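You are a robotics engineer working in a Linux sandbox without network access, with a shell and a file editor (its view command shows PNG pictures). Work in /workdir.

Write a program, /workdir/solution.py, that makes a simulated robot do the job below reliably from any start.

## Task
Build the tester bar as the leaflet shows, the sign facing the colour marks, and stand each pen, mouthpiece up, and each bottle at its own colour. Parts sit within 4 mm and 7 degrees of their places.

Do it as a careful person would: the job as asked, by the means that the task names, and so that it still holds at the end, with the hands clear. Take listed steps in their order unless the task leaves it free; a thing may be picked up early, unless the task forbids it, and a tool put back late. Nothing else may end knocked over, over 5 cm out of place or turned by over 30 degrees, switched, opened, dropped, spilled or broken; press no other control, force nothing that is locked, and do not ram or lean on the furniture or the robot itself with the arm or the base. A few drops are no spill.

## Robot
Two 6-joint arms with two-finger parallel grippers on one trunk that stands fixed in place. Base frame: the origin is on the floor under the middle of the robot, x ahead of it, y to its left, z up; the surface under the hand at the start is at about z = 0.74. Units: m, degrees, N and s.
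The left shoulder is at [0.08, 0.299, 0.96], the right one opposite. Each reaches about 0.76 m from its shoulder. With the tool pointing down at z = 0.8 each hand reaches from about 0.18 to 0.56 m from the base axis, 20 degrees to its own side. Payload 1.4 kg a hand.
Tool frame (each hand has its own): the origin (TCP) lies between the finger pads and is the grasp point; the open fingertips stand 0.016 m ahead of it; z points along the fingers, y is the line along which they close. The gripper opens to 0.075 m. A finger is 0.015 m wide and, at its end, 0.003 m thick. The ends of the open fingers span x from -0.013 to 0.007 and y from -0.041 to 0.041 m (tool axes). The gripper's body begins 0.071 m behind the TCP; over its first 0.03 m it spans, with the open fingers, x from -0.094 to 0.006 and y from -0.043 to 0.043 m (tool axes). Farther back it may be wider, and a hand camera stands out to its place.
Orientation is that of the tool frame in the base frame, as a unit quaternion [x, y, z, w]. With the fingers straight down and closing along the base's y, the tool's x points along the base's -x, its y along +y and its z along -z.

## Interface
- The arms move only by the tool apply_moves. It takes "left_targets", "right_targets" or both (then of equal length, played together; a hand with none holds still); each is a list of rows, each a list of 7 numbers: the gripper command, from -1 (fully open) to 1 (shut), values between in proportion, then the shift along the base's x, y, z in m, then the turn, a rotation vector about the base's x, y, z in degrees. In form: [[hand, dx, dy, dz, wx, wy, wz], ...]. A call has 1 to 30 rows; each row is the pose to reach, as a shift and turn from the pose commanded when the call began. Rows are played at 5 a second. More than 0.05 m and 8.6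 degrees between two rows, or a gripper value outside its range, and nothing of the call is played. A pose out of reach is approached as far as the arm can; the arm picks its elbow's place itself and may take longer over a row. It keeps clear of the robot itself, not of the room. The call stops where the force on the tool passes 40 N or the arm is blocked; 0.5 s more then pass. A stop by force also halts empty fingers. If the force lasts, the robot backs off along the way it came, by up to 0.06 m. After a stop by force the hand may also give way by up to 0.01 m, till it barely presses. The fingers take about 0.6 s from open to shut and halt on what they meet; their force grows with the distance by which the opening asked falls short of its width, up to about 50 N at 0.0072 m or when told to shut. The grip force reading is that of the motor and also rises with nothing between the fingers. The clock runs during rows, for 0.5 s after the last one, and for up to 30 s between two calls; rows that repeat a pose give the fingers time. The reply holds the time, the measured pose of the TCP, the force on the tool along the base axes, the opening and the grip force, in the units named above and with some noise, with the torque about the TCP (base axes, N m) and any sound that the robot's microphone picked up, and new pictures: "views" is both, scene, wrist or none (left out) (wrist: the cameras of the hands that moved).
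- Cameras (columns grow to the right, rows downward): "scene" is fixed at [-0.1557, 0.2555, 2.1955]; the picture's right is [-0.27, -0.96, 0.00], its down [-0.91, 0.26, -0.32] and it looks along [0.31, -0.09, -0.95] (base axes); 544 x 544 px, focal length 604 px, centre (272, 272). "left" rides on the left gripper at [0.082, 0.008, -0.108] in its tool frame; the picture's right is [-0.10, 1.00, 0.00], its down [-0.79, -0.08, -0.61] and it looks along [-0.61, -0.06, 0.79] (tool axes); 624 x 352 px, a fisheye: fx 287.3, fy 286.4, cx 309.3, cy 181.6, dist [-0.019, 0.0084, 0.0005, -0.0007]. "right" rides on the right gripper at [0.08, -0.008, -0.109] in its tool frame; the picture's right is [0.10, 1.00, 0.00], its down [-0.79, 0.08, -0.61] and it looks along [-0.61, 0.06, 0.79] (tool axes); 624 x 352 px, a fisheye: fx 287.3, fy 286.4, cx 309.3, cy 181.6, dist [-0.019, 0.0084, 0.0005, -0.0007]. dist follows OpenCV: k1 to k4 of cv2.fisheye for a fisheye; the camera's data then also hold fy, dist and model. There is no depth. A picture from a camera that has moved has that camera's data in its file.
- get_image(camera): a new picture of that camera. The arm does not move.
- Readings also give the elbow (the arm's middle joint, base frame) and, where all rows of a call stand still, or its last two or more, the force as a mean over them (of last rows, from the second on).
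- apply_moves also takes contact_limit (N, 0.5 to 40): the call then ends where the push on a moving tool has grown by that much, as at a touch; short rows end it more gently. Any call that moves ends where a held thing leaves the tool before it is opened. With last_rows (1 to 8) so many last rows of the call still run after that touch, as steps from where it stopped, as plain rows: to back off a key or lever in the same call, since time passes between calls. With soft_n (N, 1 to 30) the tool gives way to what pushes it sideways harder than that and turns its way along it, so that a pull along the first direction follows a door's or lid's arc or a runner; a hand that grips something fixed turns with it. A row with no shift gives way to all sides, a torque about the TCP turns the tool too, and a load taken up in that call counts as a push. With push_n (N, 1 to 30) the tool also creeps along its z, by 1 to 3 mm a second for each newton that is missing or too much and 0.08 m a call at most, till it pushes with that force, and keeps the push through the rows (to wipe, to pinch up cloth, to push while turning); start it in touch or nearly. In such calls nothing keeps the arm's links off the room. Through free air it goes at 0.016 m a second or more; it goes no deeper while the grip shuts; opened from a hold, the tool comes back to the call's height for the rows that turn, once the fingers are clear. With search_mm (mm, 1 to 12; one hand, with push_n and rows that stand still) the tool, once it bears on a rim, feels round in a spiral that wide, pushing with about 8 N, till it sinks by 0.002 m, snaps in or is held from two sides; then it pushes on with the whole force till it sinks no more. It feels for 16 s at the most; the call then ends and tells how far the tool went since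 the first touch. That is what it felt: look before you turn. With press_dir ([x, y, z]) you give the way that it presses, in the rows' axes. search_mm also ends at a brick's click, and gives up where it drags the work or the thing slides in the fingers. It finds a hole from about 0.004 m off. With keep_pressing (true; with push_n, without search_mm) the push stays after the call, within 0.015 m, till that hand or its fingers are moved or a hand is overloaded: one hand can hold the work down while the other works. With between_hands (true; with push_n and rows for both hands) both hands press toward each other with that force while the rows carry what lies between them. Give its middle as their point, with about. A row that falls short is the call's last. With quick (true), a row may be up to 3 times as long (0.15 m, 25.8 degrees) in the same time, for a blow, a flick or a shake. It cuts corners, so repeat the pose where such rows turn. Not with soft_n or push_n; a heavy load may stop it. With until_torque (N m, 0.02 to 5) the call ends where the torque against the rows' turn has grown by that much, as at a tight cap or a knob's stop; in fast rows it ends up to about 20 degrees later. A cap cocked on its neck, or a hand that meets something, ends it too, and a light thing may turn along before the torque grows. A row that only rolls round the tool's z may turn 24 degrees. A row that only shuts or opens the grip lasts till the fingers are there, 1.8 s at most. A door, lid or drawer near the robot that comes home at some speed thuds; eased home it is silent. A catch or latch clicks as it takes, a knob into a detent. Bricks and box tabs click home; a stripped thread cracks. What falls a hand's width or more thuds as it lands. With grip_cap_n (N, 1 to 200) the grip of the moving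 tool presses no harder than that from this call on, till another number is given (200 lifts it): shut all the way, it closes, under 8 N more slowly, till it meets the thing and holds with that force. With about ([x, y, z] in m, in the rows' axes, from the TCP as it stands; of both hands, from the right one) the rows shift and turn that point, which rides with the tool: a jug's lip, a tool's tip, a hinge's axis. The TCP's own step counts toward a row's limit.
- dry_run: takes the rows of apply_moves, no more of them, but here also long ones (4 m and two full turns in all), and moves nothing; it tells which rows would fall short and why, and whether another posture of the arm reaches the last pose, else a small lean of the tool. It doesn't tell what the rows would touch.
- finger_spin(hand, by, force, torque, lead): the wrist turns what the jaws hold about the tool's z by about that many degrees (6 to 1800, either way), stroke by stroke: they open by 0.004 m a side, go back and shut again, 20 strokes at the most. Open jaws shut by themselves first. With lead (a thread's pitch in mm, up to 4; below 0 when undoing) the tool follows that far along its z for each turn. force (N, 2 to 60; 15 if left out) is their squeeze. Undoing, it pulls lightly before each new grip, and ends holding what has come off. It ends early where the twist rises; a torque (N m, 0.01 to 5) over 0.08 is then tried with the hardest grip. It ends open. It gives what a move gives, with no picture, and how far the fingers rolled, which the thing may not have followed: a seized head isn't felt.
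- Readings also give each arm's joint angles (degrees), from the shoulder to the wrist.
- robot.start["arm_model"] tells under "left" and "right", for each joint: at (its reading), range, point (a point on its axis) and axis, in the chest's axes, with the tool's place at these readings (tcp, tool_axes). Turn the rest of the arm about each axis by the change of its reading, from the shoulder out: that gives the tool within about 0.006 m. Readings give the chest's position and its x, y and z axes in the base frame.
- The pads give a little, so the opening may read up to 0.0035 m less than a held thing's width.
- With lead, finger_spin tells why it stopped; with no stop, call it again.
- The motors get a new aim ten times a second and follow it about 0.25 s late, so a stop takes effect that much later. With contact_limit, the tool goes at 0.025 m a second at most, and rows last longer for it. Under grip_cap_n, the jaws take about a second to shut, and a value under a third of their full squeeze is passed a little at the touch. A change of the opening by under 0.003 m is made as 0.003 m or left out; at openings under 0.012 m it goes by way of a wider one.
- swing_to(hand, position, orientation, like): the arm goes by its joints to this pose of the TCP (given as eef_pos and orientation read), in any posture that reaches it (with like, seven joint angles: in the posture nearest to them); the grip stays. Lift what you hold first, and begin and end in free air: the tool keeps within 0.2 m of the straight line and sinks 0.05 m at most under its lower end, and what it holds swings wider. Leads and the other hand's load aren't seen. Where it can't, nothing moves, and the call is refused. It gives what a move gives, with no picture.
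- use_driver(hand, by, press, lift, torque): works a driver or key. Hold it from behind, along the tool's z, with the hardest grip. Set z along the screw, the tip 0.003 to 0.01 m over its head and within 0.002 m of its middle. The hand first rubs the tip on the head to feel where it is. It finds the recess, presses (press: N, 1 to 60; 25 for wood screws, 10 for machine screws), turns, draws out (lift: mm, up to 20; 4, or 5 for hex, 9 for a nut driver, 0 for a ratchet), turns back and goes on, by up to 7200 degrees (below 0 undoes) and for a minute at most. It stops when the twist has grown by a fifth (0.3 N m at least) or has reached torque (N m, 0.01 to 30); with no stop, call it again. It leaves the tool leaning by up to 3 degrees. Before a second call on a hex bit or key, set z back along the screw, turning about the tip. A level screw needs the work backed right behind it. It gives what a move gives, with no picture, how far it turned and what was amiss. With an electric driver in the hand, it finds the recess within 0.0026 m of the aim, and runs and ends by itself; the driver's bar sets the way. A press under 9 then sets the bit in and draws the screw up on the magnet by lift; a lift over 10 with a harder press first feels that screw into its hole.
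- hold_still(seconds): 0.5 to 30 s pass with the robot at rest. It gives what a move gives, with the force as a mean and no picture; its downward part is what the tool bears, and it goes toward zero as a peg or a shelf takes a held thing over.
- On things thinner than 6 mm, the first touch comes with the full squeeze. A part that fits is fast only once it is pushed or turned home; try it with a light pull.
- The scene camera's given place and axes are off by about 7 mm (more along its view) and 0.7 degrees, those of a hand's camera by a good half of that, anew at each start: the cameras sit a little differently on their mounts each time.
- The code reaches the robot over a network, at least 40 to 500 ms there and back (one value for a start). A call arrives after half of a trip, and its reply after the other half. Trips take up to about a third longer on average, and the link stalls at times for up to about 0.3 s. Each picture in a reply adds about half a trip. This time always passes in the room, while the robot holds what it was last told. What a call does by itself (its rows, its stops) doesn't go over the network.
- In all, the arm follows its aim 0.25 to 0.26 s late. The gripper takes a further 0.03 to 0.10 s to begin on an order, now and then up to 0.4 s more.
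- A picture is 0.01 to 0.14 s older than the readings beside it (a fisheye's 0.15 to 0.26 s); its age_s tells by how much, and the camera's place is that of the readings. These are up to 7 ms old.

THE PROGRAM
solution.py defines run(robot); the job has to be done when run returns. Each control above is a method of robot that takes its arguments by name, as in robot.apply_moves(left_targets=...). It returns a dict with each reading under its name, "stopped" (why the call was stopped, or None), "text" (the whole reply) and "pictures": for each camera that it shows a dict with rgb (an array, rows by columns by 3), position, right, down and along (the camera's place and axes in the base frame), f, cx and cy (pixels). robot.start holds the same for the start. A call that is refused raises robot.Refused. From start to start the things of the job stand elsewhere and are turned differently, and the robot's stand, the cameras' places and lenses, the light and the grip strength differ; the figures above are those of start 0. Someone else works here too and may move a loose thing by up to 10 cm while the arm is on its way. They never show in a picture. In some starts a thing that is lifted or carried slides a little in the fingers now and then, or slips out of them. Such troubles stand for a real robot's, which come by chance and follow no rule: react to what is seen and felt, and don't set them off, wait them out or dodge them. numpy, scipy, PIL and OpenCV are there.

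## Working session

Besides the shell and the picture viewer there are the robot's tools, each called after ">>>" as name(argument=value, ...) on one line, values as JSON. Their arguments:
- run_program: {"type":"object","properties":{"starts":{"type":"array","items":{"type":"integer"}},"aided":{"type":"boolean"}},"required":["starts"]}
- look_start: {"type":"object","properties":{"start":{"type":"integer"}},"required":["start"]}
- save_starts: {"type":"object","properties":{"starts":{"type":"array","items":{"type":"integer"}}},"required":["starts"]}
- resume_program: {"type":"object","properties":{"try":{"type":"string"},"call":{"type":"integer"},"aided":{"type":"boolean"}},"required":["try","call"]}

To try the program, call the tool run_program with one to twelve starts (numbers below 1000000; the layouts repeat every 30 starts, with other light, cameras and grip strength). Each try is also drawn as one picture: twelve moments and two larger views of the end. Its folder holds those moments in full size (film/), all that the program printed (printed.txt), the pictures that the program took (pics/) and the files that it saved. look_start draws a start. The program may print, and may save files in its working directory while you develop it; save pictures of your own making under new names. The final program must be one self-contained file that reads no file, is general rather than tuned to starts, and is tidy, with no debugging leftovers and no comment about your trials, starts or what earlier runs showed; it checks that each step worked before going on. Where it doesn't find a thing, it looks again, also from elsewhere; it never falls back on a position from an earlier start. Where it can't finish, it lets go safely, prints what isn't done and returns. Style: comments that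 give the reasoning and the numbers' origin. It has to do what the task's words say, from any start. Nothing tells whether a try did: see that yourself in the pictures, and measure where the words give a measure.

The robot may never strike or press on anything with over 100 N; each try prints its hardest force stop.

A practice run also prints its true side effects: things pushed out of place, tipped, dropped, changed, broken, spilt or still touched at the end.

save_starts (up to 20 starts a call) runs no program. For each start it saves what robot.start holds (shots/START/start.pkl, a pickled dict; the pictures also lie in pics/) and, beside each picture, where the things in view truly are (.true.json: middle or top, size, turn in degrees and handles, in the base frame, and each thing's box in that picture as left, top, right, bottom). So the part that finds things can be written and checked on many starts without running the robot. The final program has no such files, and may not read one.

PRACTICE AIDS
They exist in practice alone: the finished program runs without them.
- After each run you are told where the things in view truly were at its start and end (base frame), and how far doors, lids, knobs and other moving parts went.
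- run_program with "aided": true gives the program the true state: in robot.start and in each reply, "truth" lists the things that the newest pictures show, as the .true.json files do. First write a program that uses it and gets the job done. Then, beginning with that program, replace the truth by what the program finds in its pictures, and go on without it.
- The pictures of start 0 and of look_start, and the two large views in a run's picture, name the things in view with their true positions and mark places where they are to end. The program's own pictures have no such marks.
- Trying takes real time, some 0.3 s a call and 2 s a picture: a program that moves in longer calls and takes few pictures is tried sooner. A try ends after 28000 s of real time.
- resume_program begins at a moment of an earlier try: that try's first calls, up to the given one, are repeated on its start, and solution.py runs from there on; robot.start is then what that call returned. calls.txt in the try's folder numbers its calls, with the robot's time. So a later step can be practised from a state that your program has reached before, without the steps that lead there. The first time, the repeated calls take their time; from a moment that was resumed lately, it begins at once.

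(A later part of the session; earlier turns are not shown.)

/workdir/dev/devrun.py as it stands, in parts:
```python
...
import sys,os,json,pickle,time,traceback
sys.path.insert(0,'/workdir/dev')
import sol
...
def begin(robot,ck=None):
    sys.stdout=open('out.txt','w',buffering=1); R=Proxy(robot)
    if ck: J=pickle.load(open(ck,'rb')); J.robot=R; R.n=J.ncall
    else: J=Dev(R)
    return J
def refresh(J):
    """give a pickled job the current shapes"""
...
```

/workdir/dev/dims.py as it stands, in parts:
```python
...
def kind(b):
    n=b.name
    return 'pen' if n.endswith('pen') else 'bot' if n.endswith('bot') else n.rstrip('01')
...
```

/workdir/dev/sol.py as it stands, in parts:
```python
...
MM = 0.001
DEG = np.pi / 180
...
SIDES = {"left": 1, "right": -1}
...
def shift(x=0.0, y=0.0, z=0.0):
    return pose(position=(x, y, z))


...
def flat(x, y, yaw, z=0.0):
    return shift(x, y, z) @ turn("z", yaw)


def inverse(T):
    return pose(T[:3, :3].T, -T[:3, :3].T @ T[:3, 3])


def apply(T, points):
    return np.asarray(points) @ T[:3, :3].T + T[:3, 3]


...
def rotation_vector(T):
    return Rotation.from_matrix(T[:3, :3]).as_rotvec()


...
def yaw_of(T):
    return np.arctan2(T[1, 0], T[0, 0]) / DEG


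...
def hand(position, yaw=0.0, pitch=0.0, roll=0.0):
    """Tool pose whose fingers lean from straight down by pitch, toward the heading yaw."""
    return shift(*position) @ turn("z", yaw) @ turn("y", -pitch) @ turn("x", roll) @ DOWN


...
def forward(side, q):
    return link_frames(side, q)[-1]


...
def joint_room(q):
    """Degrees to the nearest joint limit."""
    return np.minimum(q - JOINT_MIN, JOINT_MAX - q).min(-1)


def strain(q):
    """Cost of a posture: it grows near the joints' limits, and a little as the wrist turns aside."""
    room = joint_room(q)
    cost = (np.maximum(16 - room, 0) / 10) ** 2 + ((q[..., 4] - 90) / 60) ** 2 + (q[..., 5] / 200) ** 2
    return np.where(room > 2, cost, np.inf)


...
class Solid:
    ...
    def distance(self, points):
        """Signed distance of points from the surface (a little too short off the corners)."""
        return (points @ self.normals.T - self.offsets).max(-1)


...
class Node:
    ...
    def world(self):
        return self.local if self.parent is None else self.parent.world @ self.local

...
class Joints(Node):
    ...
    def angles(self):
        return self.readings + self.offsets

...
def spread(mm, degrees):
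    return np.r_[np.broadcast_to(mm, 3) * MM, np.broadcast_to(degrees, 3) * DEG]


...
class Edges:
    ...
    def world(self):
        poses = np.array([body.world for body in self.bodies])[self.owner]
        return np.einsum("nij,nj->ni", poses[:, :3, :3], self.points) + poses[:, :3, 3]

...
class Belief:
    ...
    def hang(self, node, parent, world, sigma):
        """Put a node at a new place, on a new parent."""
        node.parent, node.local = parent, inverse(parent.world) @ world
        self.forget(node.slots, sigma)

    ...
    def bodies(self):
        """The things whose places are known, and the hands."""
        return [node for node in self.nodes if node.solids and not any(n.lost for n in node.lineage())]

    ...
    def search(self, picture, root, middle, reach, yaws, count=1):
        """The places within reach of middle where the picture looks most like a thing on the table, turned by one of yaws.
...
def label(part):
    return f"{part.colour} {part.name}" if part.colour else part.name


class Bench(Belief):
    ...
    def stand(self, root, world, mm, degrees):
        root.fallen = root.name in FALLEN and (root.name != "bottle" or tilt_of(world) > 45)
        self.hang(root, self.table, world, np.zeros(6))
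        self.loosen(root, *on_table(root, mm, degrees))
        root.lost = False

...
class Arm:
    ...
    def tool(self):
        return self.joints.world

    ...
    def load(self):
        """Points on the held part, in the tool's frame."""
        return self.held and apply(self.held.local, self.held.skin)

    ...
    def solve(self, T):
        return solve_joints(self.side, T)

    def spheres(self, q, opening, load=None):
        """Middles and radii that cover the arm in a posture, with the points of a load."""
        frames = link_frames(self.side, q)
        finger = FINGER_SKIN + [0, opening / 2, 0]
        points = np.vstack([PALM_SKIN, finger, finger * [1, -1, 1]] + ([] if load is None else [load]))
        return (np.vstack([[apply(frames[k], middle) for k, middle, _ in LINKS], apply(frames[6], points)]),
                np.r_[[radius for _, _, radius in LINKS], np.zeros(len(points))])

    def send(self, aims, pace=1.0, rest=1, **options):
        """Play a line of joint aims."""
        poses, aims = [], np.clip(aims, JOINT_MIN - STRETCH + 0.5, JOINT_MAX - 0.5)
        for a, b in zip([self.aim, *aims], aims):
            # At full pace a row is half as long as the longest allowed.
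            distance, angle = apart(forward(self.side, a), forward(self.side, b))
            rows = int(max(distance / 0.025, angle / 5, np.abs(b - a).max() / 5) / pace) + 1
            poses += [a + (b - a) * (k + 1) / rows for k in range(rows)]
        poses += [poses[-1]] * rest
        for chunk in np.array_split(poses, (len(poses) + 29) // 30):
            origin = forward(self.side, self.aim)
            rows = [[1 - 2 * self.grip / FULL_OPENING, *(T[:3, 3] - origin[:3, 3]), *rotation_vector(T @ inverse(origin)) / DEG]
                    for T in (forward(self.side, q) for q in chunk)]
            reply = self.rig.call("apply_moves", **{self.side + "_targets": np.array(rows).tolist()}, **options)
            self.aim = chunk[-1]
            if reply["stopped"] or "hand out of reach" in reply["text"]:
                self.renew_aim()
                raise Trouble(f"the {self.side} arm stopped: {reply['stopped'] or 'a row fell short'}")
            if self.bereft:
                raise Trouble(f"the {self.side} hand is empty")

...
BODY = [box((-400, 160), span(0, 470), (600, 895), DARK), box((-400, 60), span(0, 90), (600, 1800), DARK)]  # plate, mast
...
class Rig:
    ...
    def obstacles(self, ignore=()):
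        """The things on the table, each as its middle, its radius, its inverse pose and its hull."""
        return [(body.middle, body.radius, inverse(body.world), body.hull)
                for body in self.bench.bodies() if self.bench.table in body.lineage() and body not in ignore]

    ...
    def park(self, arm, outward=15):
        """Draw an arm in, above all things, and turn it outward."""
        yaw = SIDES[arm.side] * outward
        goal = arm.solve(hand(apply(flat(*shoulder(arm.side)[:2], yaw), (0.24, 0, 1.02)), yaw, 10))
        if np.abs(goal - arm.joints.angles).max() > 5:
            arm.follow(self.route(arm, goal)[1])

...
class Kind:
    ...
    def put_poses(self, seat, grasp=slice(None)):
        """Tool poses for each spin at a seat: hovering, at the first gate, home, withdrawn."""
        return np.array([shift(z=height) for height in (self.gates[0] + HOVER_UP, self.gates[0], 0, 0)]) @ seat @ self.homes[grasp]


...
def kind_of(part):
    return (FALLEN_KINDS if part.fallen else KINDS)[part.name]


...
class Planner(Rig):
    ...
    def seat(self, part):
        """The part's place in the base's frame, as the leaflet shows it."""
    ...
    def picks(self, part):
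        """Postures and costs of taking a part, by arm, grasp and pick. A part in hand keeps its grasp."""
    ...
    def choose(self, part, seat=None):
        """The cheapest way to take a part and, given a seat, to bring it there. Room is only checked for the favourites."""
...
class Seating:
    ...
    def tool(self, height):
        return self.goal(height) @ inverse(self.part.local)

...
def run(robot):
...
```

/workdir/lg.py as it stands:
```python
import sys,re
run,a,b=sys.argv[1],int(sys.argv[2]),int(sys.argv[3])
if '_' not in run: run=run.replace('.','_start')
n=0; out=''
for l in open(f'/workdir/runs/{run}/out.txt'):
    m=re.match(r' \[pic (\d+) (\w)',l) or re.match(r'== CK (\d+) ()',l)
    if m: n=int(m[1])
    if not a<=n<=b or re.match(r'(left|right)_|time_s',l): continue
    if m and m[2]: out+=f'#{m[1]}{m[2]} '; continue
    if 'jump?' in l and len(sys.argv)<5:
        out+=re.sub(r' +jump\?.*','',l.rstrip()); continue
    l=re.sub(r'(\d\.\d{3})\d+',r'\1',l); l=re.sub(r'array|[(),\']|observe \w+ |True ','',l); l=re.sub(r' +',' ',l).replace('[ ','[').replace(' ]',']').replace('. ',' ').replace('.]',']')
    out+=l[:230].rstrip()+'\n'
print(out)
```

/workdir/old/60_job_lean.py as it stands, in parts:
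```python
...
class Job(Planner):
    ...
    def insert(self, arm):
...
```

```bash
cd /workdir && cat > dev/ck.py <<'E'
import sys,glob,re; sys.path.insert(0,'/workdir/dev')
from devrun import *
from draw import *
import sol
def ck(run,n):
    if '_' not in run: run=run.replace('.','_start')
    J=pickle.load(open(f'/workdir/runs/{run}/ck_{n}.pkl','rb')); refresh(J); return J
def todo(J): return [p for p in J.parts if p not in J.done]
E
cat > /tmp/a.py <<'E'
from ck import *
J=ck('021.38',24); B=J.bench
for p in J.parts: 
    c=J.picks(p)[1]; print(label(p),p.world[:3,3].round(3),c.min((1,2)).round(1),J.choose(p).cost)
for r in B.roots: print(label(r),r.world[:3,3].round(3),round(yaw_of(r.world)))
J=ck('021.32',441); B=J.bench
for r in B.roots: print(label(r),r.world[:3,3].round(3),round(yaw_of(r.world)))
for a in J.arms: print(a.side,a.joints.angles.round(),a.tool[:3,3],a.held and label(a.held))
E
cd dev && OMP_NUM_THREADS=1 PYTHONPATH=. python3 /tmp/a.py; cd ..; python3 lg.py 021.32 415 460
```

```text
#422r #423l obs base 0.91 [0.92 0.88] [0.5 -0.6 60.9] [0.3 0.2] -0.4 T [1 1 61] 0
 creep 60 [[-0.6 0.8 -6.2]]
#432r #433l obs base 0.94 [0.82 0.84] [-0.5 -0.4 8.8] [-0 0.2] 0.3 T [0 0 9] 0
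 creep 6 [[-0.4 -0.5 -4.4]]
 push [[0.7 0.5 -0.4]]
#437r #438l obs base 0.95 [0.82 0.84] [-0.3 0.9 0.2] [0 -0.1] 0.0 T [0 1 1] 0
#441r placed 0.86 [-0.2 0.6 0.2] [-0.4 0] 0.0 T [1 2 0] 0
== CK 441 next blue pen cpu 187
plan blue pen 2.249 left 7 29 0
the left arm finds no clear way
== CK 443 next blue pen cpu 189
plan blue pen 2.706 right 4 1 2
 way 9 miss 6 [pic 445 right t=820]
approach 0.86 0.003 1.422
#447r approach 0.89 0.002 1.307
width 0.012
 way 4 miss 2 [pic 456 left t=855]
#457r obs base 0.90 [0.87 0.89] [-0.9 -12.9 80.1] [0.7 -2.6] 9.9 T [1 -14 80] 3
Traceback (most recent call last):
  File "/tmp/a.py", line 1, in <module>
    from ck import *
  File "/workdir/dev/ck.py", line 2, in <module>
    from devrun import *
  File "/workdir/dev/devrun.py", line 4, in <module>
    import sol
  File "/workdir/dev/sol.py", line 13, in <module>
    import cv2
ModuleNotFoundError: No module named 'cv2'
```

View /workdir/runs/021_start38/o003.jpg

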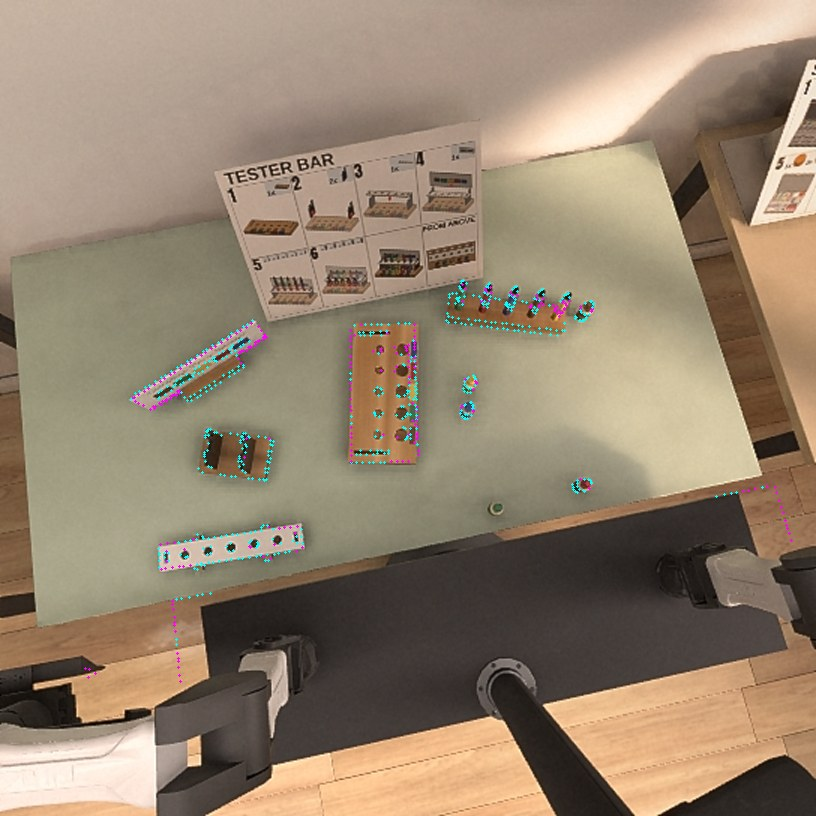

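```bash
cd /workdir/dev && cp /tmp/a.py a.py && OMP_NUM_THREADS=1 python3 a.py
```

```text
side panel [0.395 0.41  0.746] [ 0. inf] 0.026419714926762733
side panel [0.377 0.353 0.746] [ 0. inf] 0.014811957786914463
shelf [0.226 0.408 0.754] [0.1 inf] inf
sign [0.552 0.413 0.746] [0.4 inf] 0.38702697267192554
green pen [ 0.583 -0.07   0.746] [0.5 0. ] 0.4711615485654202
red pen [ 0.57  -0.113  0.746] [0.8 0. ] 0.5675689870340381
blue pen [ 0.556 -0.156  0.746] [1.3 0. ] 0.233057953777737
brown pen [ 0.543 -0.199  0.746] [1.9 0. ] 0.27316249563725936
yellow pen [ 0.529 -0.242  0.746] [2.6 0. ] 0.09877147529392359
blue bottle [ 0.386 -0.045  0.74 ] [0. 0.] 0.0007216277261992307
red bottle [ 0.215 -0.216  0.74 ] [0.  0.6] 1.974322258551185
yellow bottle [ 0.432 -0.06   0.74 ] [0. 0.] 0.0019955371467511927
green bottle [ 0.204 -0.055  0.74 ] [0. 0.] 9.952754398891187
brown bottle [ 0.529 -0.301  0.74 ] [inf  0.] 0.03275797622804984
leaflet [0.639 0.081 0.74 ] -90
base [0.449 0.097 0.761] -12
panel block [0.386 0.381 0.74 ] -107
shelf rest [0.226 0.408 0.74 ] -92
sign block [0.552 0.413 0.74 ] -66
pen block [ 0.556 -0.156  0.74 ] -107
brown bottle [ 0.529 -0.301  0.74 ] -90
green bottle [ 0.204 -0.055  0.74 ] -90
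yellow bottle [ 0.432 -0.06   0.74 ] -90
red bottle [ 0.215 -0.216  0.74 ] -90
blue bottle [ 0.386 -0.045  0.74 ] -90
leaflet [0.734 0.143 0.739] -96
base [0.388 0.181 0.759] -114
panel block [0.543 0.404 0.739] -76
shelf rest [0.407 0.484 0.739] -90
sign block [0.69  0.521 0.739] -99
pen block [ 0.634 -0.09   0.739] -112
brown bottle [ 0.305 -0.122  0.739] -93
green bottle [0.46  0.046 0.739] -93
yellow bottle [ 0.481 -0.019  0.739] -93
red bottle [ 0.392 -0.199  0.739] -93
blue bottle [ 0.389 -0.041  0.739] -93
left [ 28. -15. 158. -19.  93.   2.] [0.3469 0.1562 0.884 ] None
right [ 51.   2. 117.  31.  87.  71.] [0.263  0.0234 0.941 ] None
```

```bash
cd /workdir/dev && cat >> ck.py <<'E'
def parts_of_clearance(J,arm,q,opening,obstacles,load=None):
    points,radii=arm.spheres(q,opening,load)
    d=dict(floor=(points[:,2]-radii).min()-TABLE_Z+.01,self=(cdist(points[:ELBOW],points[WRIST:])-radii[:ELBOW,None]-radii[WRIST:]).min()+15*MM,
      plate=(BODY[0].distance(points[2:])-radii[2:]).min()-8*MM,mast=(BODY[1].distance(points[2:])-radii[2:]).min()-8*MM)
    for c,r,v,h in obstacles:
        b=[b for b in J.bench.bodies() if b.hull is h][0]; d[label(b)]=(h.distance(apply(v,points))-radii).min()
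    return ' '.join(f'{k} {v/MM:.0f}' for k,v in sorted(d.items(),key=lambda kv:kv[1])[:3])
E
cat > a.py <<'E'
from ck import *
J=ck('021.38',24); B=J.bench
p=B.shelf; Q,c=J.picks(p); ob=J.obstacles([p,p.parent])
for g,k in np.ndindex(c[0].shape):
    print(g,k,c[0,g,k].round(1),[parts_of_clearance(J,J.arms[0],q,.062,ob) for q in Q[0,g,k][:2]],Q[0,g,k][0].round())
print()
p=B.bottles[0]; kind=kind_of(p)
for b in J.parts[:-1]: B.hang(b,B.base,B.base.world@J.seat(b),spread(1,1))
B.stand(B.base,flat(.322-.012,.171,-33,.7615),1,1); ob=J.obstacles([p])
for a in J.arms:
  Q=a.solve(kind.put_poses(B.base.world@J.seat(p))); c=strain(Q).max(-1)+kind.put_costs
  for g,k in np.ndindex(c.shape):
    if c[g,k]<99: print(a.side,g,k,c[g,k].round(1),[parts_of_clearance(J,a,q,.03,ob) for q in Q[g,k][[0,2,3]]],Q[g,k][0].round())
E
OMP_NUM_THREADS=1 python3 a.py; cd ..;  python3 lg.py 021.34 281 345
```

```text
0 0 1.5 ['plate -1 self 56 panel block 85', 'plate -2 floor 15 panel block 54'] [ -21.  -12.  149.   43.   90. -113.]
0 1 0.1 ['plate 1 self 86 panel block 88', 'plate 0 floor 15 panel block 66'] [-42.  -1. 139.  42.  90.  46.]
1 0 inf ['plate 1 self 63 panel block 90', 'plate -1 floor 13 panel block 61'] [ -38.   -1.  139.   52.   79. -130.]
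1 1 0.3 ['plate -1 self 69 panel block 82', 'plate -0 floor 13 panel block 63'] [-28. -12. 148.  36. 103.  60.]
2 0 inf ['plate 2 floor 83 self 87', 'plate -1 floor 13 panel block 67'] [ -49.   14.  127.   63.   72. -145.]
2 1 1.1 ['plate -2 self 64 panel block 75', 'plate -1 floor 13 panel block 57'] [ -8. -15. 154.  35. 120.  79.]
3 0 0.5 ['plate -3 self 62 panel block 80', 'plate -2 floor 14 panel block 43'] [ -5. -13. 154.  38. 102. -97.]
3 1 0.2 ['plate 2 panel block 91 floor 92', 'plate 1 floor 14 panel block 69'] [-50.  12. 129.  48.  83.  38.]
4 0 0.9 ['plate -4 self 69 panel block 74', 'plate -3 floor 13 panel block 43'] [ 11.  -5. 155.  34. 114. -79.]
4 1 0.6 ['plate 2 floor 87 panel block 95', 'plate 1 floor 13 panel block 73'] [-56.  25. 118.  57.  77.  30.]

left 0 0 2.5 ['plate -15 shelf 27 green pen 31', 'plate -31 green pen 6 shelf 7', 'plate -14 shelf 34 mast 38'] [ 52.  -2. 138.  56. 120. 112.]
left 0 1 0.9 ['plate -15 shelf 25 brown pen 32', 'plate -49 shelf 6 brown pen 8', 'plate -14 shelf 31 mast 33'] [ 52.  -6. 141.  51. 122. 101.]
left 0 3 1.7 ['plate -15 mast 24 shelf 24', 'plate -56 brown pen 3 shelf 5', 'plate -14 mast 12 shelf 29'] [ 52. -12. 145.  45. 122.  87.]
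left 1 3 1.9 ['plate -35 mast 17 shelf 24', 'plate -72 shelf 5 green bottle 13', 'plate -36 mast 2 shelf 32'] [ 60.  -8. 145.  47. 130.  97.]
left 2 3 4.0 ['plate -57 mast 12 shelf 23', 'plate -74 shelf 4 green bottle 13', 'plate -60 mast -5 shelf 35'] [ 67.  -2. 144.  50. 137. 108.]
left 3 0 0.2 ['sign -2 green pen 3 brown pen 8', 'green pen -6 brown pen -3 sign -2', 'sign -1 green pen 4 brown pen 8'] [  6.   3. 138.  48.  72.  62.]
left 3 1 0.4 ['green pen -4 sign -2 brown pen 1', 'green pen -6 brown pen -2 sign -2', 'sign -2 green pen 0 brown pen 1'] [  8.   7. 134.  51.  74.  54.]
left 3 2 0.5 ['sign -2 brown pen 1 green pen 10', 'brown pen -5 green pen -5 sign -2', 'sign -2 brown pen 1 green pen 11'] [  4.  -1. 142.  45.  71.  70.]
left 3 3 1.3 ['brown pen -4 green pen -3 sign -2', 'green pen -6 brown pen -6 sign -2', 'brown pen -6 green pen -5 sign -2'] [ 12.  11. 129.  54.  76.  45.]
left 3 4 1.5 ['brown pen -4 sign -2 green pen 16', 'brown pen -6 sign -2 shelf -2', 'brown pen -6 sign -2 green pen 18'] [  3.  -7. 148.  42.  70.  81.]
right 0 0 0.0 ['plate -15 mast -6 shelf 27', 'plate -31 mast 1 green pen 6', 'plate -14 mast -10 shelf 34'] [73. 37. 87. 25. 99. 14.]
right 0 1 0.3 ['plate -15 mast -9 shelf 25', 'plate -49 mast -1 shelf 6', 'mast -14 plate -14 shelf 31'] [ 74.  39.  85.  28. 104.  24.]
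right 0 2 0.3 ['plate -15 mast -3 shelf 25', 'plate -11 mast 5 green pen 6', 'plate -14 mast -6 shelf 31'] [72. 37. 88. 23. 93.  4.]
right 0 3 1.4 ['plate -15 mast -11 shelf 24', 'plate -56 mast -3 brown pen 3', 'mast -17 plate -14 shelf 29'] [ 76.  41.  80.  34. 110.  36.]
right 0 4 1.2 ['mast 2 plate 2 shelf 24', 'plate 1 brown pen 3 shelf 5', 'mast -1 plate 4 shelf 29'] [70. 37. 88. 24. 85. -7.]
right 1 0 0.0 ['plate -35 mast -3 shelf 28', 'plate -35 mast -5 shelf 6', 'plate -36 mast -3 green bottle 38'] [ 74.  32.  99.  10. 101.  13.]
right 1 1 0.4 ['plate -35 mast -10 shelf 26', 'plate -53 mast -9 shelf 6', 'plate -36 mast -10 shelf 36'] [ 76.  34.  96.  14. 108.  23.]
right 1 2 0.3 ['plate -19 mast 1 shelf 26', 'plate -14 mast -1 shelf 6', 'plate -26 mast 4 green bottle 34'] [ 72.  32. 101.   8.  93.   4.]
right 1 3 1.4 ['plate -35 mast -21 shelf 24', 'plate -72 mast -12 shelf 5', 'plate -36 mast -15 shelf 32'] [ 78.  37.  91.  21. 116.  35.]
right 1 4 1.2 ['plate 0 mast 3 shelf 24', 'plate -1 shelf 5 mast 5', 'plate -3 mast 14 green bottle 29'] [ 70.  32. 100.   8.  84.  -7.]
right 2 0 0.1 ['plate -45 mast -3 shelf 28', 'plate -36 mast -10 shelf 5', 'plate -57 mast -9 green bottle 36'] [ 75.  29. 110.  -6. 103.  12.]
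right 2 1 0.4 ['plate -57 mast -10 shelf 27', 'plate -55 mast -15 shelf 4', 'plate -60 mast -17 shelf 40'] [ 78.  31. 107.  -1. 112.  22.]
right 2 2 0.3 ['plate -21 mast 5 shelf 27', 'plate -16 mast -4 shelf 4', 'plate -30 mast 1 green bottle 32'] [ 72.  28. 111.  -8.  94.   4.]
right 2 3 1.5 ['plate -57 mast -17 shelf 23', 'plate -74 mast -20 shelf 4', 'plate -60 mast -25 shelf 35'] [ 80.  34. 100.   8. 122.  34.]
right 2 4 1.2 ['plate -1 mast 15 shelf 23', 'plate -3 shelf 4 mast 4', 'plate -5 mast 13 green bottle 27'] [ 69.  29. 111.  -7.  83.  -7.]
#281r obs base 0.83 [0.   0.77] [0.55 0.35] [-0.2 58.7 9.1] [0.2 -17.8] 0.2 T [0 0 1] 0
the green pen does not go home
== CK 282 next green pen cpu 170
plan green pen 0.006 right 2 0 0
 way -6 miss 2 [pic 287 left t=602]
#288r obs base 0.76 [0.19 0.23] [0.88 0.88] [-1.9 -55.6 102.6] [0.6 17.6] -1.9 T [-1 -36 100] 18
#290l #291r obs base 0.83 [0.83 0.93] [-0.9 -2.1 61.6] [0.1 0.4] 0.1 T [-1 -2 62] 0
#297r obs base 0.86 [0.93] [-0.8 -1.2 62.6] [0 -0.2] 0.1 T [-1 -2 63] 0
 creep 60 [[0.1 1.3 -0.4]]
 press 60 [[-1.3 -1.2 -6.5]]
#302l #303r obs base 0.86 [0.75 0.85] [0.8 -0.2 9.3] [-0.1 -0] 0.0 T [0 0 10] 0
 creep 6 [[0.2 0.4 -3.1]]
 push [[0.1 -0.5 0.5]]
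#307l #308r obs base 0.85 [0.75 0.77] [0.8 -0.5 0.1] [0 0.3] 0.2 T [0 0 1] 0
#311l placed 0.83 [0.6 -0.7 0.1] [-0.3 -0.1] 0.1 T [0 0 0] 0
== CK 311 next red pen cpu 185
plan red pen 0.284 right 2 29 0
 way 5 miss 3 [pic 313 right t=649]
approach 0.86 0.000 0.134
#315r approach 0.89 0.000 0.242
width 0.012
 way 1 miss 3 [pic 321 left t=672]
#322r obs base 0.85 [0.77 0.91] [1.8 -16.5 87.4] [0.2 0.7] -0.6 T [1 -14 87] 1
#327l #328r obs base 0.84 [0.94 0.94] [0.5 -1 61.8] [0.1 0.2] -0.0 T [0 1 62] 0
 creep 60 [[0.0 2.0 -0.8]]
 press 60 [[-1.7 -2.1 -8.4]]
#333l #334r obs base 0.84 [0.78 0.83] [0.5 0.1 8] [0 0.1] 0.0 T [0 1 8] 0
 creep 6 [[0.4 0.2 -1.8]]
 press 6 [[-0.4 -2.7 -6.3]]
#338l #339r obs base 0.83 [0.81 0.8] [-0 -0.8 1.9] [0.2 0.9] 0.1 T [1 1 2] 1
#342l placed 0.81 [0.1 -0.4 0.2] [-0.1 -0.6] 0.1 T [0 0 0] 0
== CK 342 next blue pen cpu 198
plan blue pen 1.268 right 3 29 0
 way 5 miss 2 [pic 344 right t=711]
approach 0.88 0.000 0.088
```

```bash
cd /workdir && python3 lg.py 021.34 255 282 x; python3 -c "
import cv2,numpy as np
a=[cv2.imread('runs/021_start34/o%03d.jpg'%n) for n in (280,281)]
cv2.imwrite('v/a.png',np.vstack(a))"
```

```text
#255r  jump? sign 0.78 0.78 [0 0 0 0 0 0]
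placed 0.78 [-0.5 0.6 -0.1] [0.1 -1.4] 0.2 T [0 -1 0] 0
== CK 255 next green pen cpu 158
plan green pen 0.281 right 2 29 0
 way 10 miss 2 [pic 257 right t=536]
approach 0.87 0.000 0.684
#259r approach 0.91 0.001 0.770
width 0.012
 way 8 miss 2 [pic 266 left t=561]
#267r obs base 0.86 [0.86 0.88] [0.3 -16.5 86.1] [-0.1 0.8] -0.0 T [0 -15 86] 1
#269l #270r obs base 0.83 [0.98 0.92] [0.4 -1.8 63.4] [-0.1 0.1] -0.0 T [0 -1 64] 0
 creep 60 [[1.0 1.6 -2.7]]
 press 60 [[-0.1 -1.9 -6.2]]
#274l #275r obs base 0.85 jump? green pen 0.71 0.71 [0 -1 0 0 0 0]
 [0.71 0.84] [-0.7 -0.6 9.8] [0.1 0.3] 0.3 T [-1 0 10] 0
 creep 6 [[0.2 0.9 -4.3]]
 push [[-0.1 1.0 1.3]]
 push [[0.0 0.4 0.3]]
#280l #281r obs base 0.83 jump? green pen 0.0 0.0 [1 5 -1 4 0 0]
 jump? green pen 0.77 0.73 [0 0 0 0 0 0]
 [0 0.77] jump? green pen 0.0 0.55 [0 58 9 18 0 0]
 jump? green pen 0.11 0.35 [-2 -9 6 12 1 0]
 [0.55 0.35] [-0.2 58.7 9.1] [0.2 -17.8] 0.2 T [0 0 1] 0
the green pen does not go home
== CK 282 next green pen cpu 170
plan green pen 0.006 right 2 0 0
 way -6 miss 2 [pic 287 left t=602]
```

View /workdir/v/a.png

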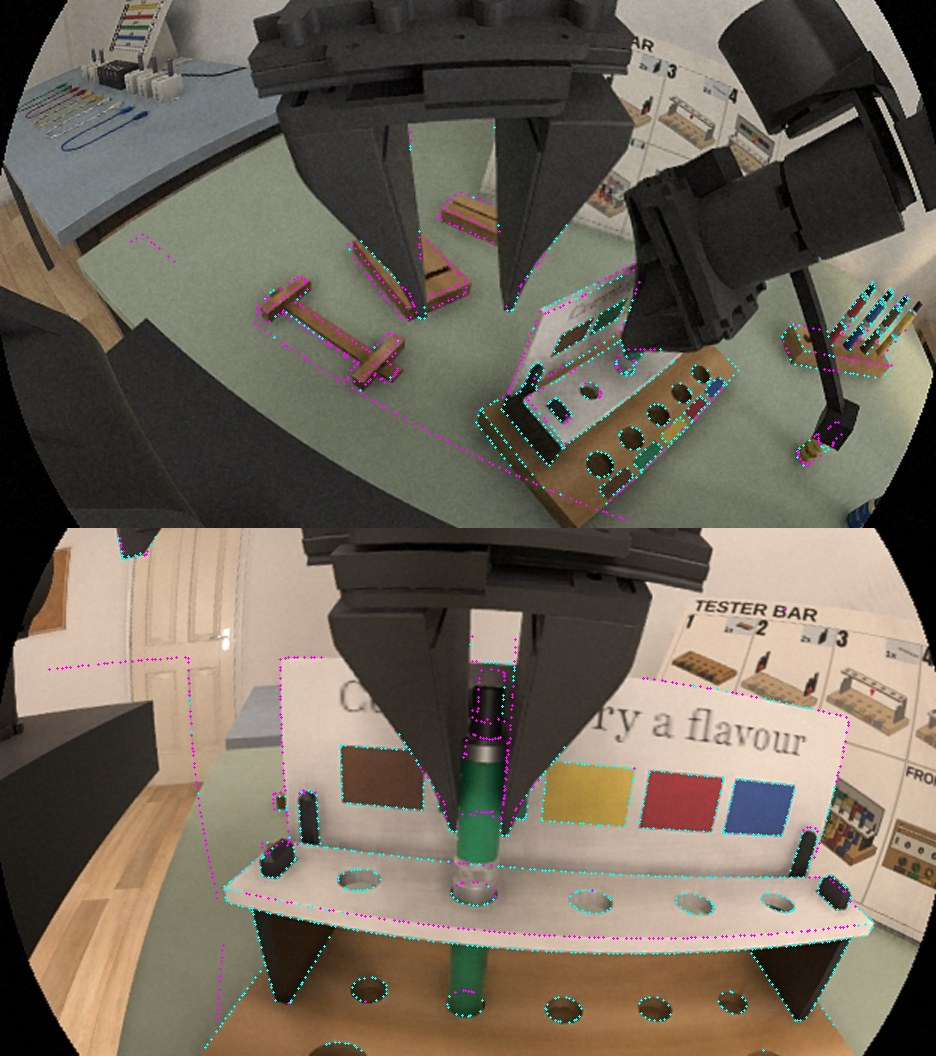

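```bash
cd /workdir; ls dev
```

```text
__pycache__
a.py
calib1.py
ck.py
core0.py
devrun.py
dims.py
draw.py
e1.py
e2.py
ed.py
ffit.pkl
ffit.py
ffit2.py
fit0.py
geofit.py
leaflets.pkl
leaflets0.pkl
leaflets15.pkl
snap.py
sol.py
t19.py
tbot.py
tbrown.py
tfeas.py
tfeas2.py
tfing.py
tinsp.py
tleaf.py
toff.py
tplan.py
tpres.py
troute.py
truth.py
tscene.py
tshare.py
tshort.py
tsurvey.py
tsweep.py
tvote.py
twatch.py
```

View /workdir/runs/020_start34/film.png

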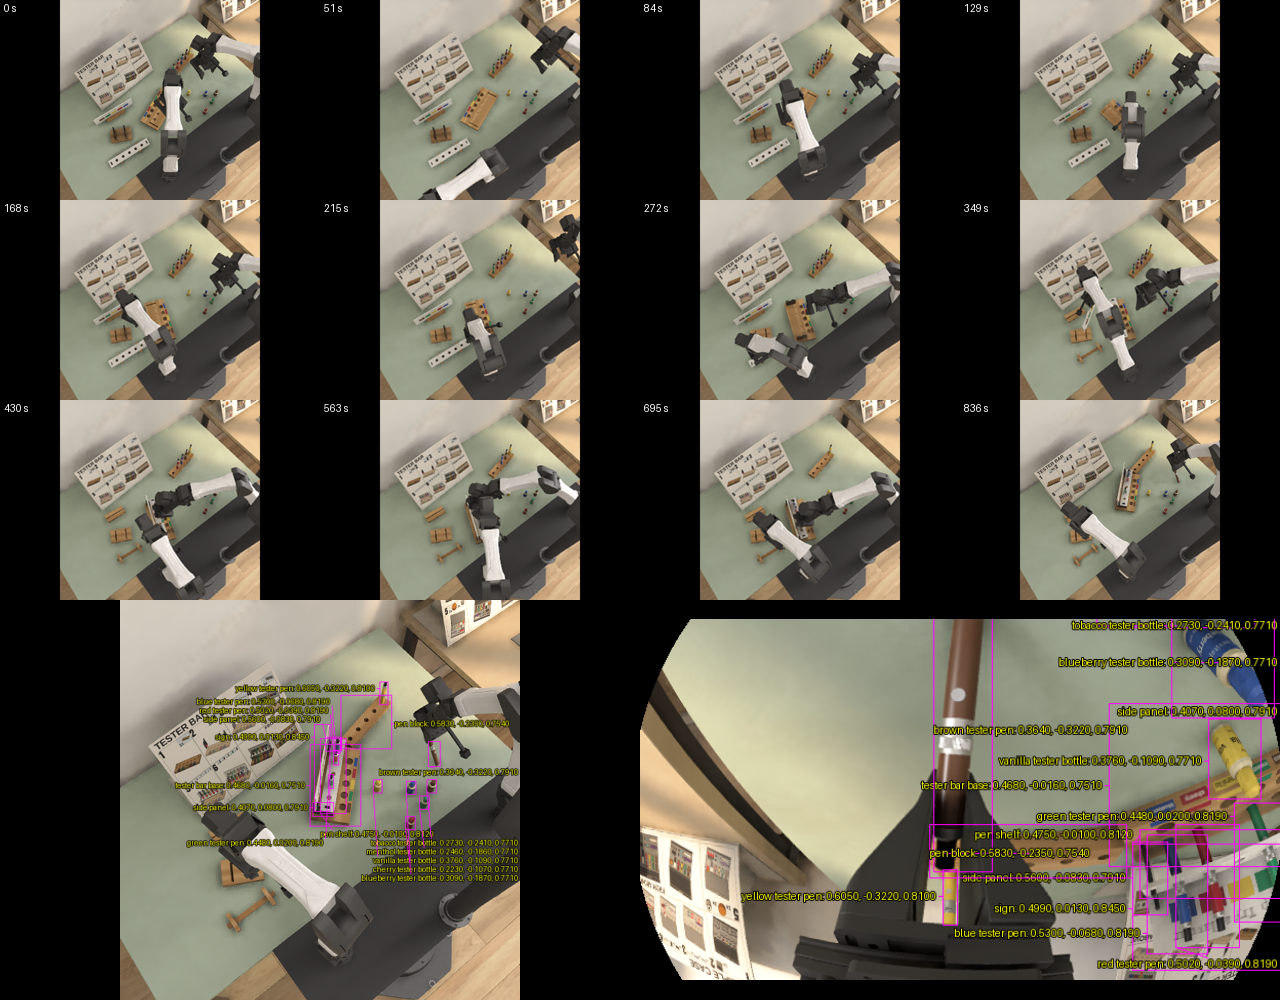

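```bash
cd /workdir && cat > dev/e3.py <<'E'
from devrun import *
def body(robot):
    J=begin(robot); rng=np.random.default_rng(1)
    for arm in J.arms: J.park(arm,88)
    for arm in J.arms:
      J.park(arm,0); n=0
      while n<45:
        y=rng.uniform(-.2,.5)*SIDES[arm.side]; z=rng.uniform(.755,.86); pitch=rng.choice([0,0,15,30,40]); yaw=rng.uniform(-110,110)
        xs=np.arange(.45,.1,-.002); Ts=np.array([hand((x,y,z),yaw,pitch) for x in xs]); Q=arm.solve(Ts)
        D=[]
        for q in Q:
            p,r=arm.spheres(q,.04); D.append([(b.distance(p[2:])-r[2:]).min() for b in BODY])
        D=np.array(D); i=np.argmax(D.min(1)<.022)
        if i==0 or i+26>len(xs) or joint_room(Q[i:i+26]).min()<4: continue
        n+=1; o=forward(arm.side,arm.aim)
        path=[shift(.06,0,.2)@Ts[i],shift(.06)@Ts[i]]+list(Ts[i:i+26])
        rows=[[0,*(T[:3,3]-o[:3,3]),*rotation_vector(T@inverse(o))/DEG] for T in path]
        try: t=robot.dry_run(**{arm.side+'_targets':np.array(rows).tolist()})['text']
        except robot.Refused as e: t=str(e)
        import re
        m=re.search(r'[Rr]ows? (\d+)',t); k=int(m[1])-3+i if m else i+25
        p,r=arm.spheres(Q[k],.04); w=min(((b.distance(p[2:])-r[2:]).min(),(b.distance(p[2:])-r[2:]).argmin()+2) for b in BODY)[1]
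        print(arm.side,'y%.2f z%.2f yaw%.0f p%d'%(y,z,yaw,pitch),'row',m and m[1],(D[k]/MM).round(),'sph',w,p[w].round(3),t[:200 if n<3 else 0].replace('\n',' '),'body' in t)
      J.park(arm,88)
E
cat > solution.py <<'E'
import sys; sys.path.insert(0,'/workdir/dev')
from e3 import *
def run(robot): body(robot)
E
```

```text
(no output)
```

>>> run_program(starts=[8], aided=true)

```text
start 8: the program ran to its end; ended at 69 s after 96 calls; force stops 0; side effects: none; picture: runs/022_start8/film.png
truly, at the start (base frame, m): tester bar base middle [0.464, 0.089, 0.751], turned -13.0 degrees; side panel middle [0.415, 0.401, 0.79], turned -108.0 degrees; side panel middle [0.396, 0.344, 0.79], turned -108.0 degrees; pen shelf middle [0.246, 0.401, 0.757], turned -92.0 degrees; sign middle [0.568, 0.4, 0.79], turned -67.0 degrees; brown tester pen middle [0.553, -0.207, 0.81], turned 72.0 degrees; tobacco tester bottle middle [0.539, -0.308, 0.771], turned -173.0 degrees; green tester pen middle [0.594, -0.078, 0.81], turned 72.0 degrees; menthol tester bottle middle [0.218, -0.06, 0.771], turned -10.0 degrees; yellow tester pen middle [0.539, -0.249, 0.81], turned 72.0 degrees; vanilla tester bottle middle [0.445, -0.066, 0.771], turned -28.0 degrees; red tester pen middle [0.581, -0.121, 0.81], turned 72.0 degrees; cherry tester bottle middle [0.227, -0.219, 0.771], turned -154.0 degrees; blue tester pen middle [0.567, -0.164, 0.81], turned 72.0 degrees; blueberry tester bottle middle [0.399, -0.051, 0.771], turned 133.0 degrees; shelf rest middle [0.246, 0.401, 0.747], turned -92.0 degrees
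truly, at the end (base frame, m): tester bar base middle [0.464, 0.089, 0.751], turned -13.0 degrees; side panel middle [0.415, 0.401, 0.79], turned -108.0 degrees; side panel middle [0.396, 0.344, 0.79], turned -108.0 degrees; pen shelf middle [0.246, 0.401, 0.757], turned -92.0 degrees; sign middle [0.568, 0.4, 0.79], turned -67.0 degrees; brown tester pen middle [0.553, -0.207, 0.81], turned 72.0 degrees; tobacco tester bottle middle [0.539, -0.308, 0.771], turned -173.0 degrees; green tester pen middle [0.594, -0.078, 0.81], turned 72.0 degrees; menthol tester bottle middle [0.218, -0.06, 0.771], turned -10.0 degrees; yellow tester pen middle [0.539, -0.249, 0.81], turned 72.0 degrees; vanilla tester bottle middle [0.445, -0.066, 0.771], turned -28.0 degrees; red tester pen middle [0.581, -0.121, 0.81], turned 72.0 degrees; cherry tester bottle middle [0.227, -0.219, 0.771], turned -154.0 degrees; blue tester pen middle [0.567, -0.164, 0.81], turned 72.0 degrees; blueberry tester bottle middle [0.399, -0.051, 0.771], turned 133.0 degrees; shelf rest middle [0.246, 0.401, 0.747], turned -92.0 degrees
```

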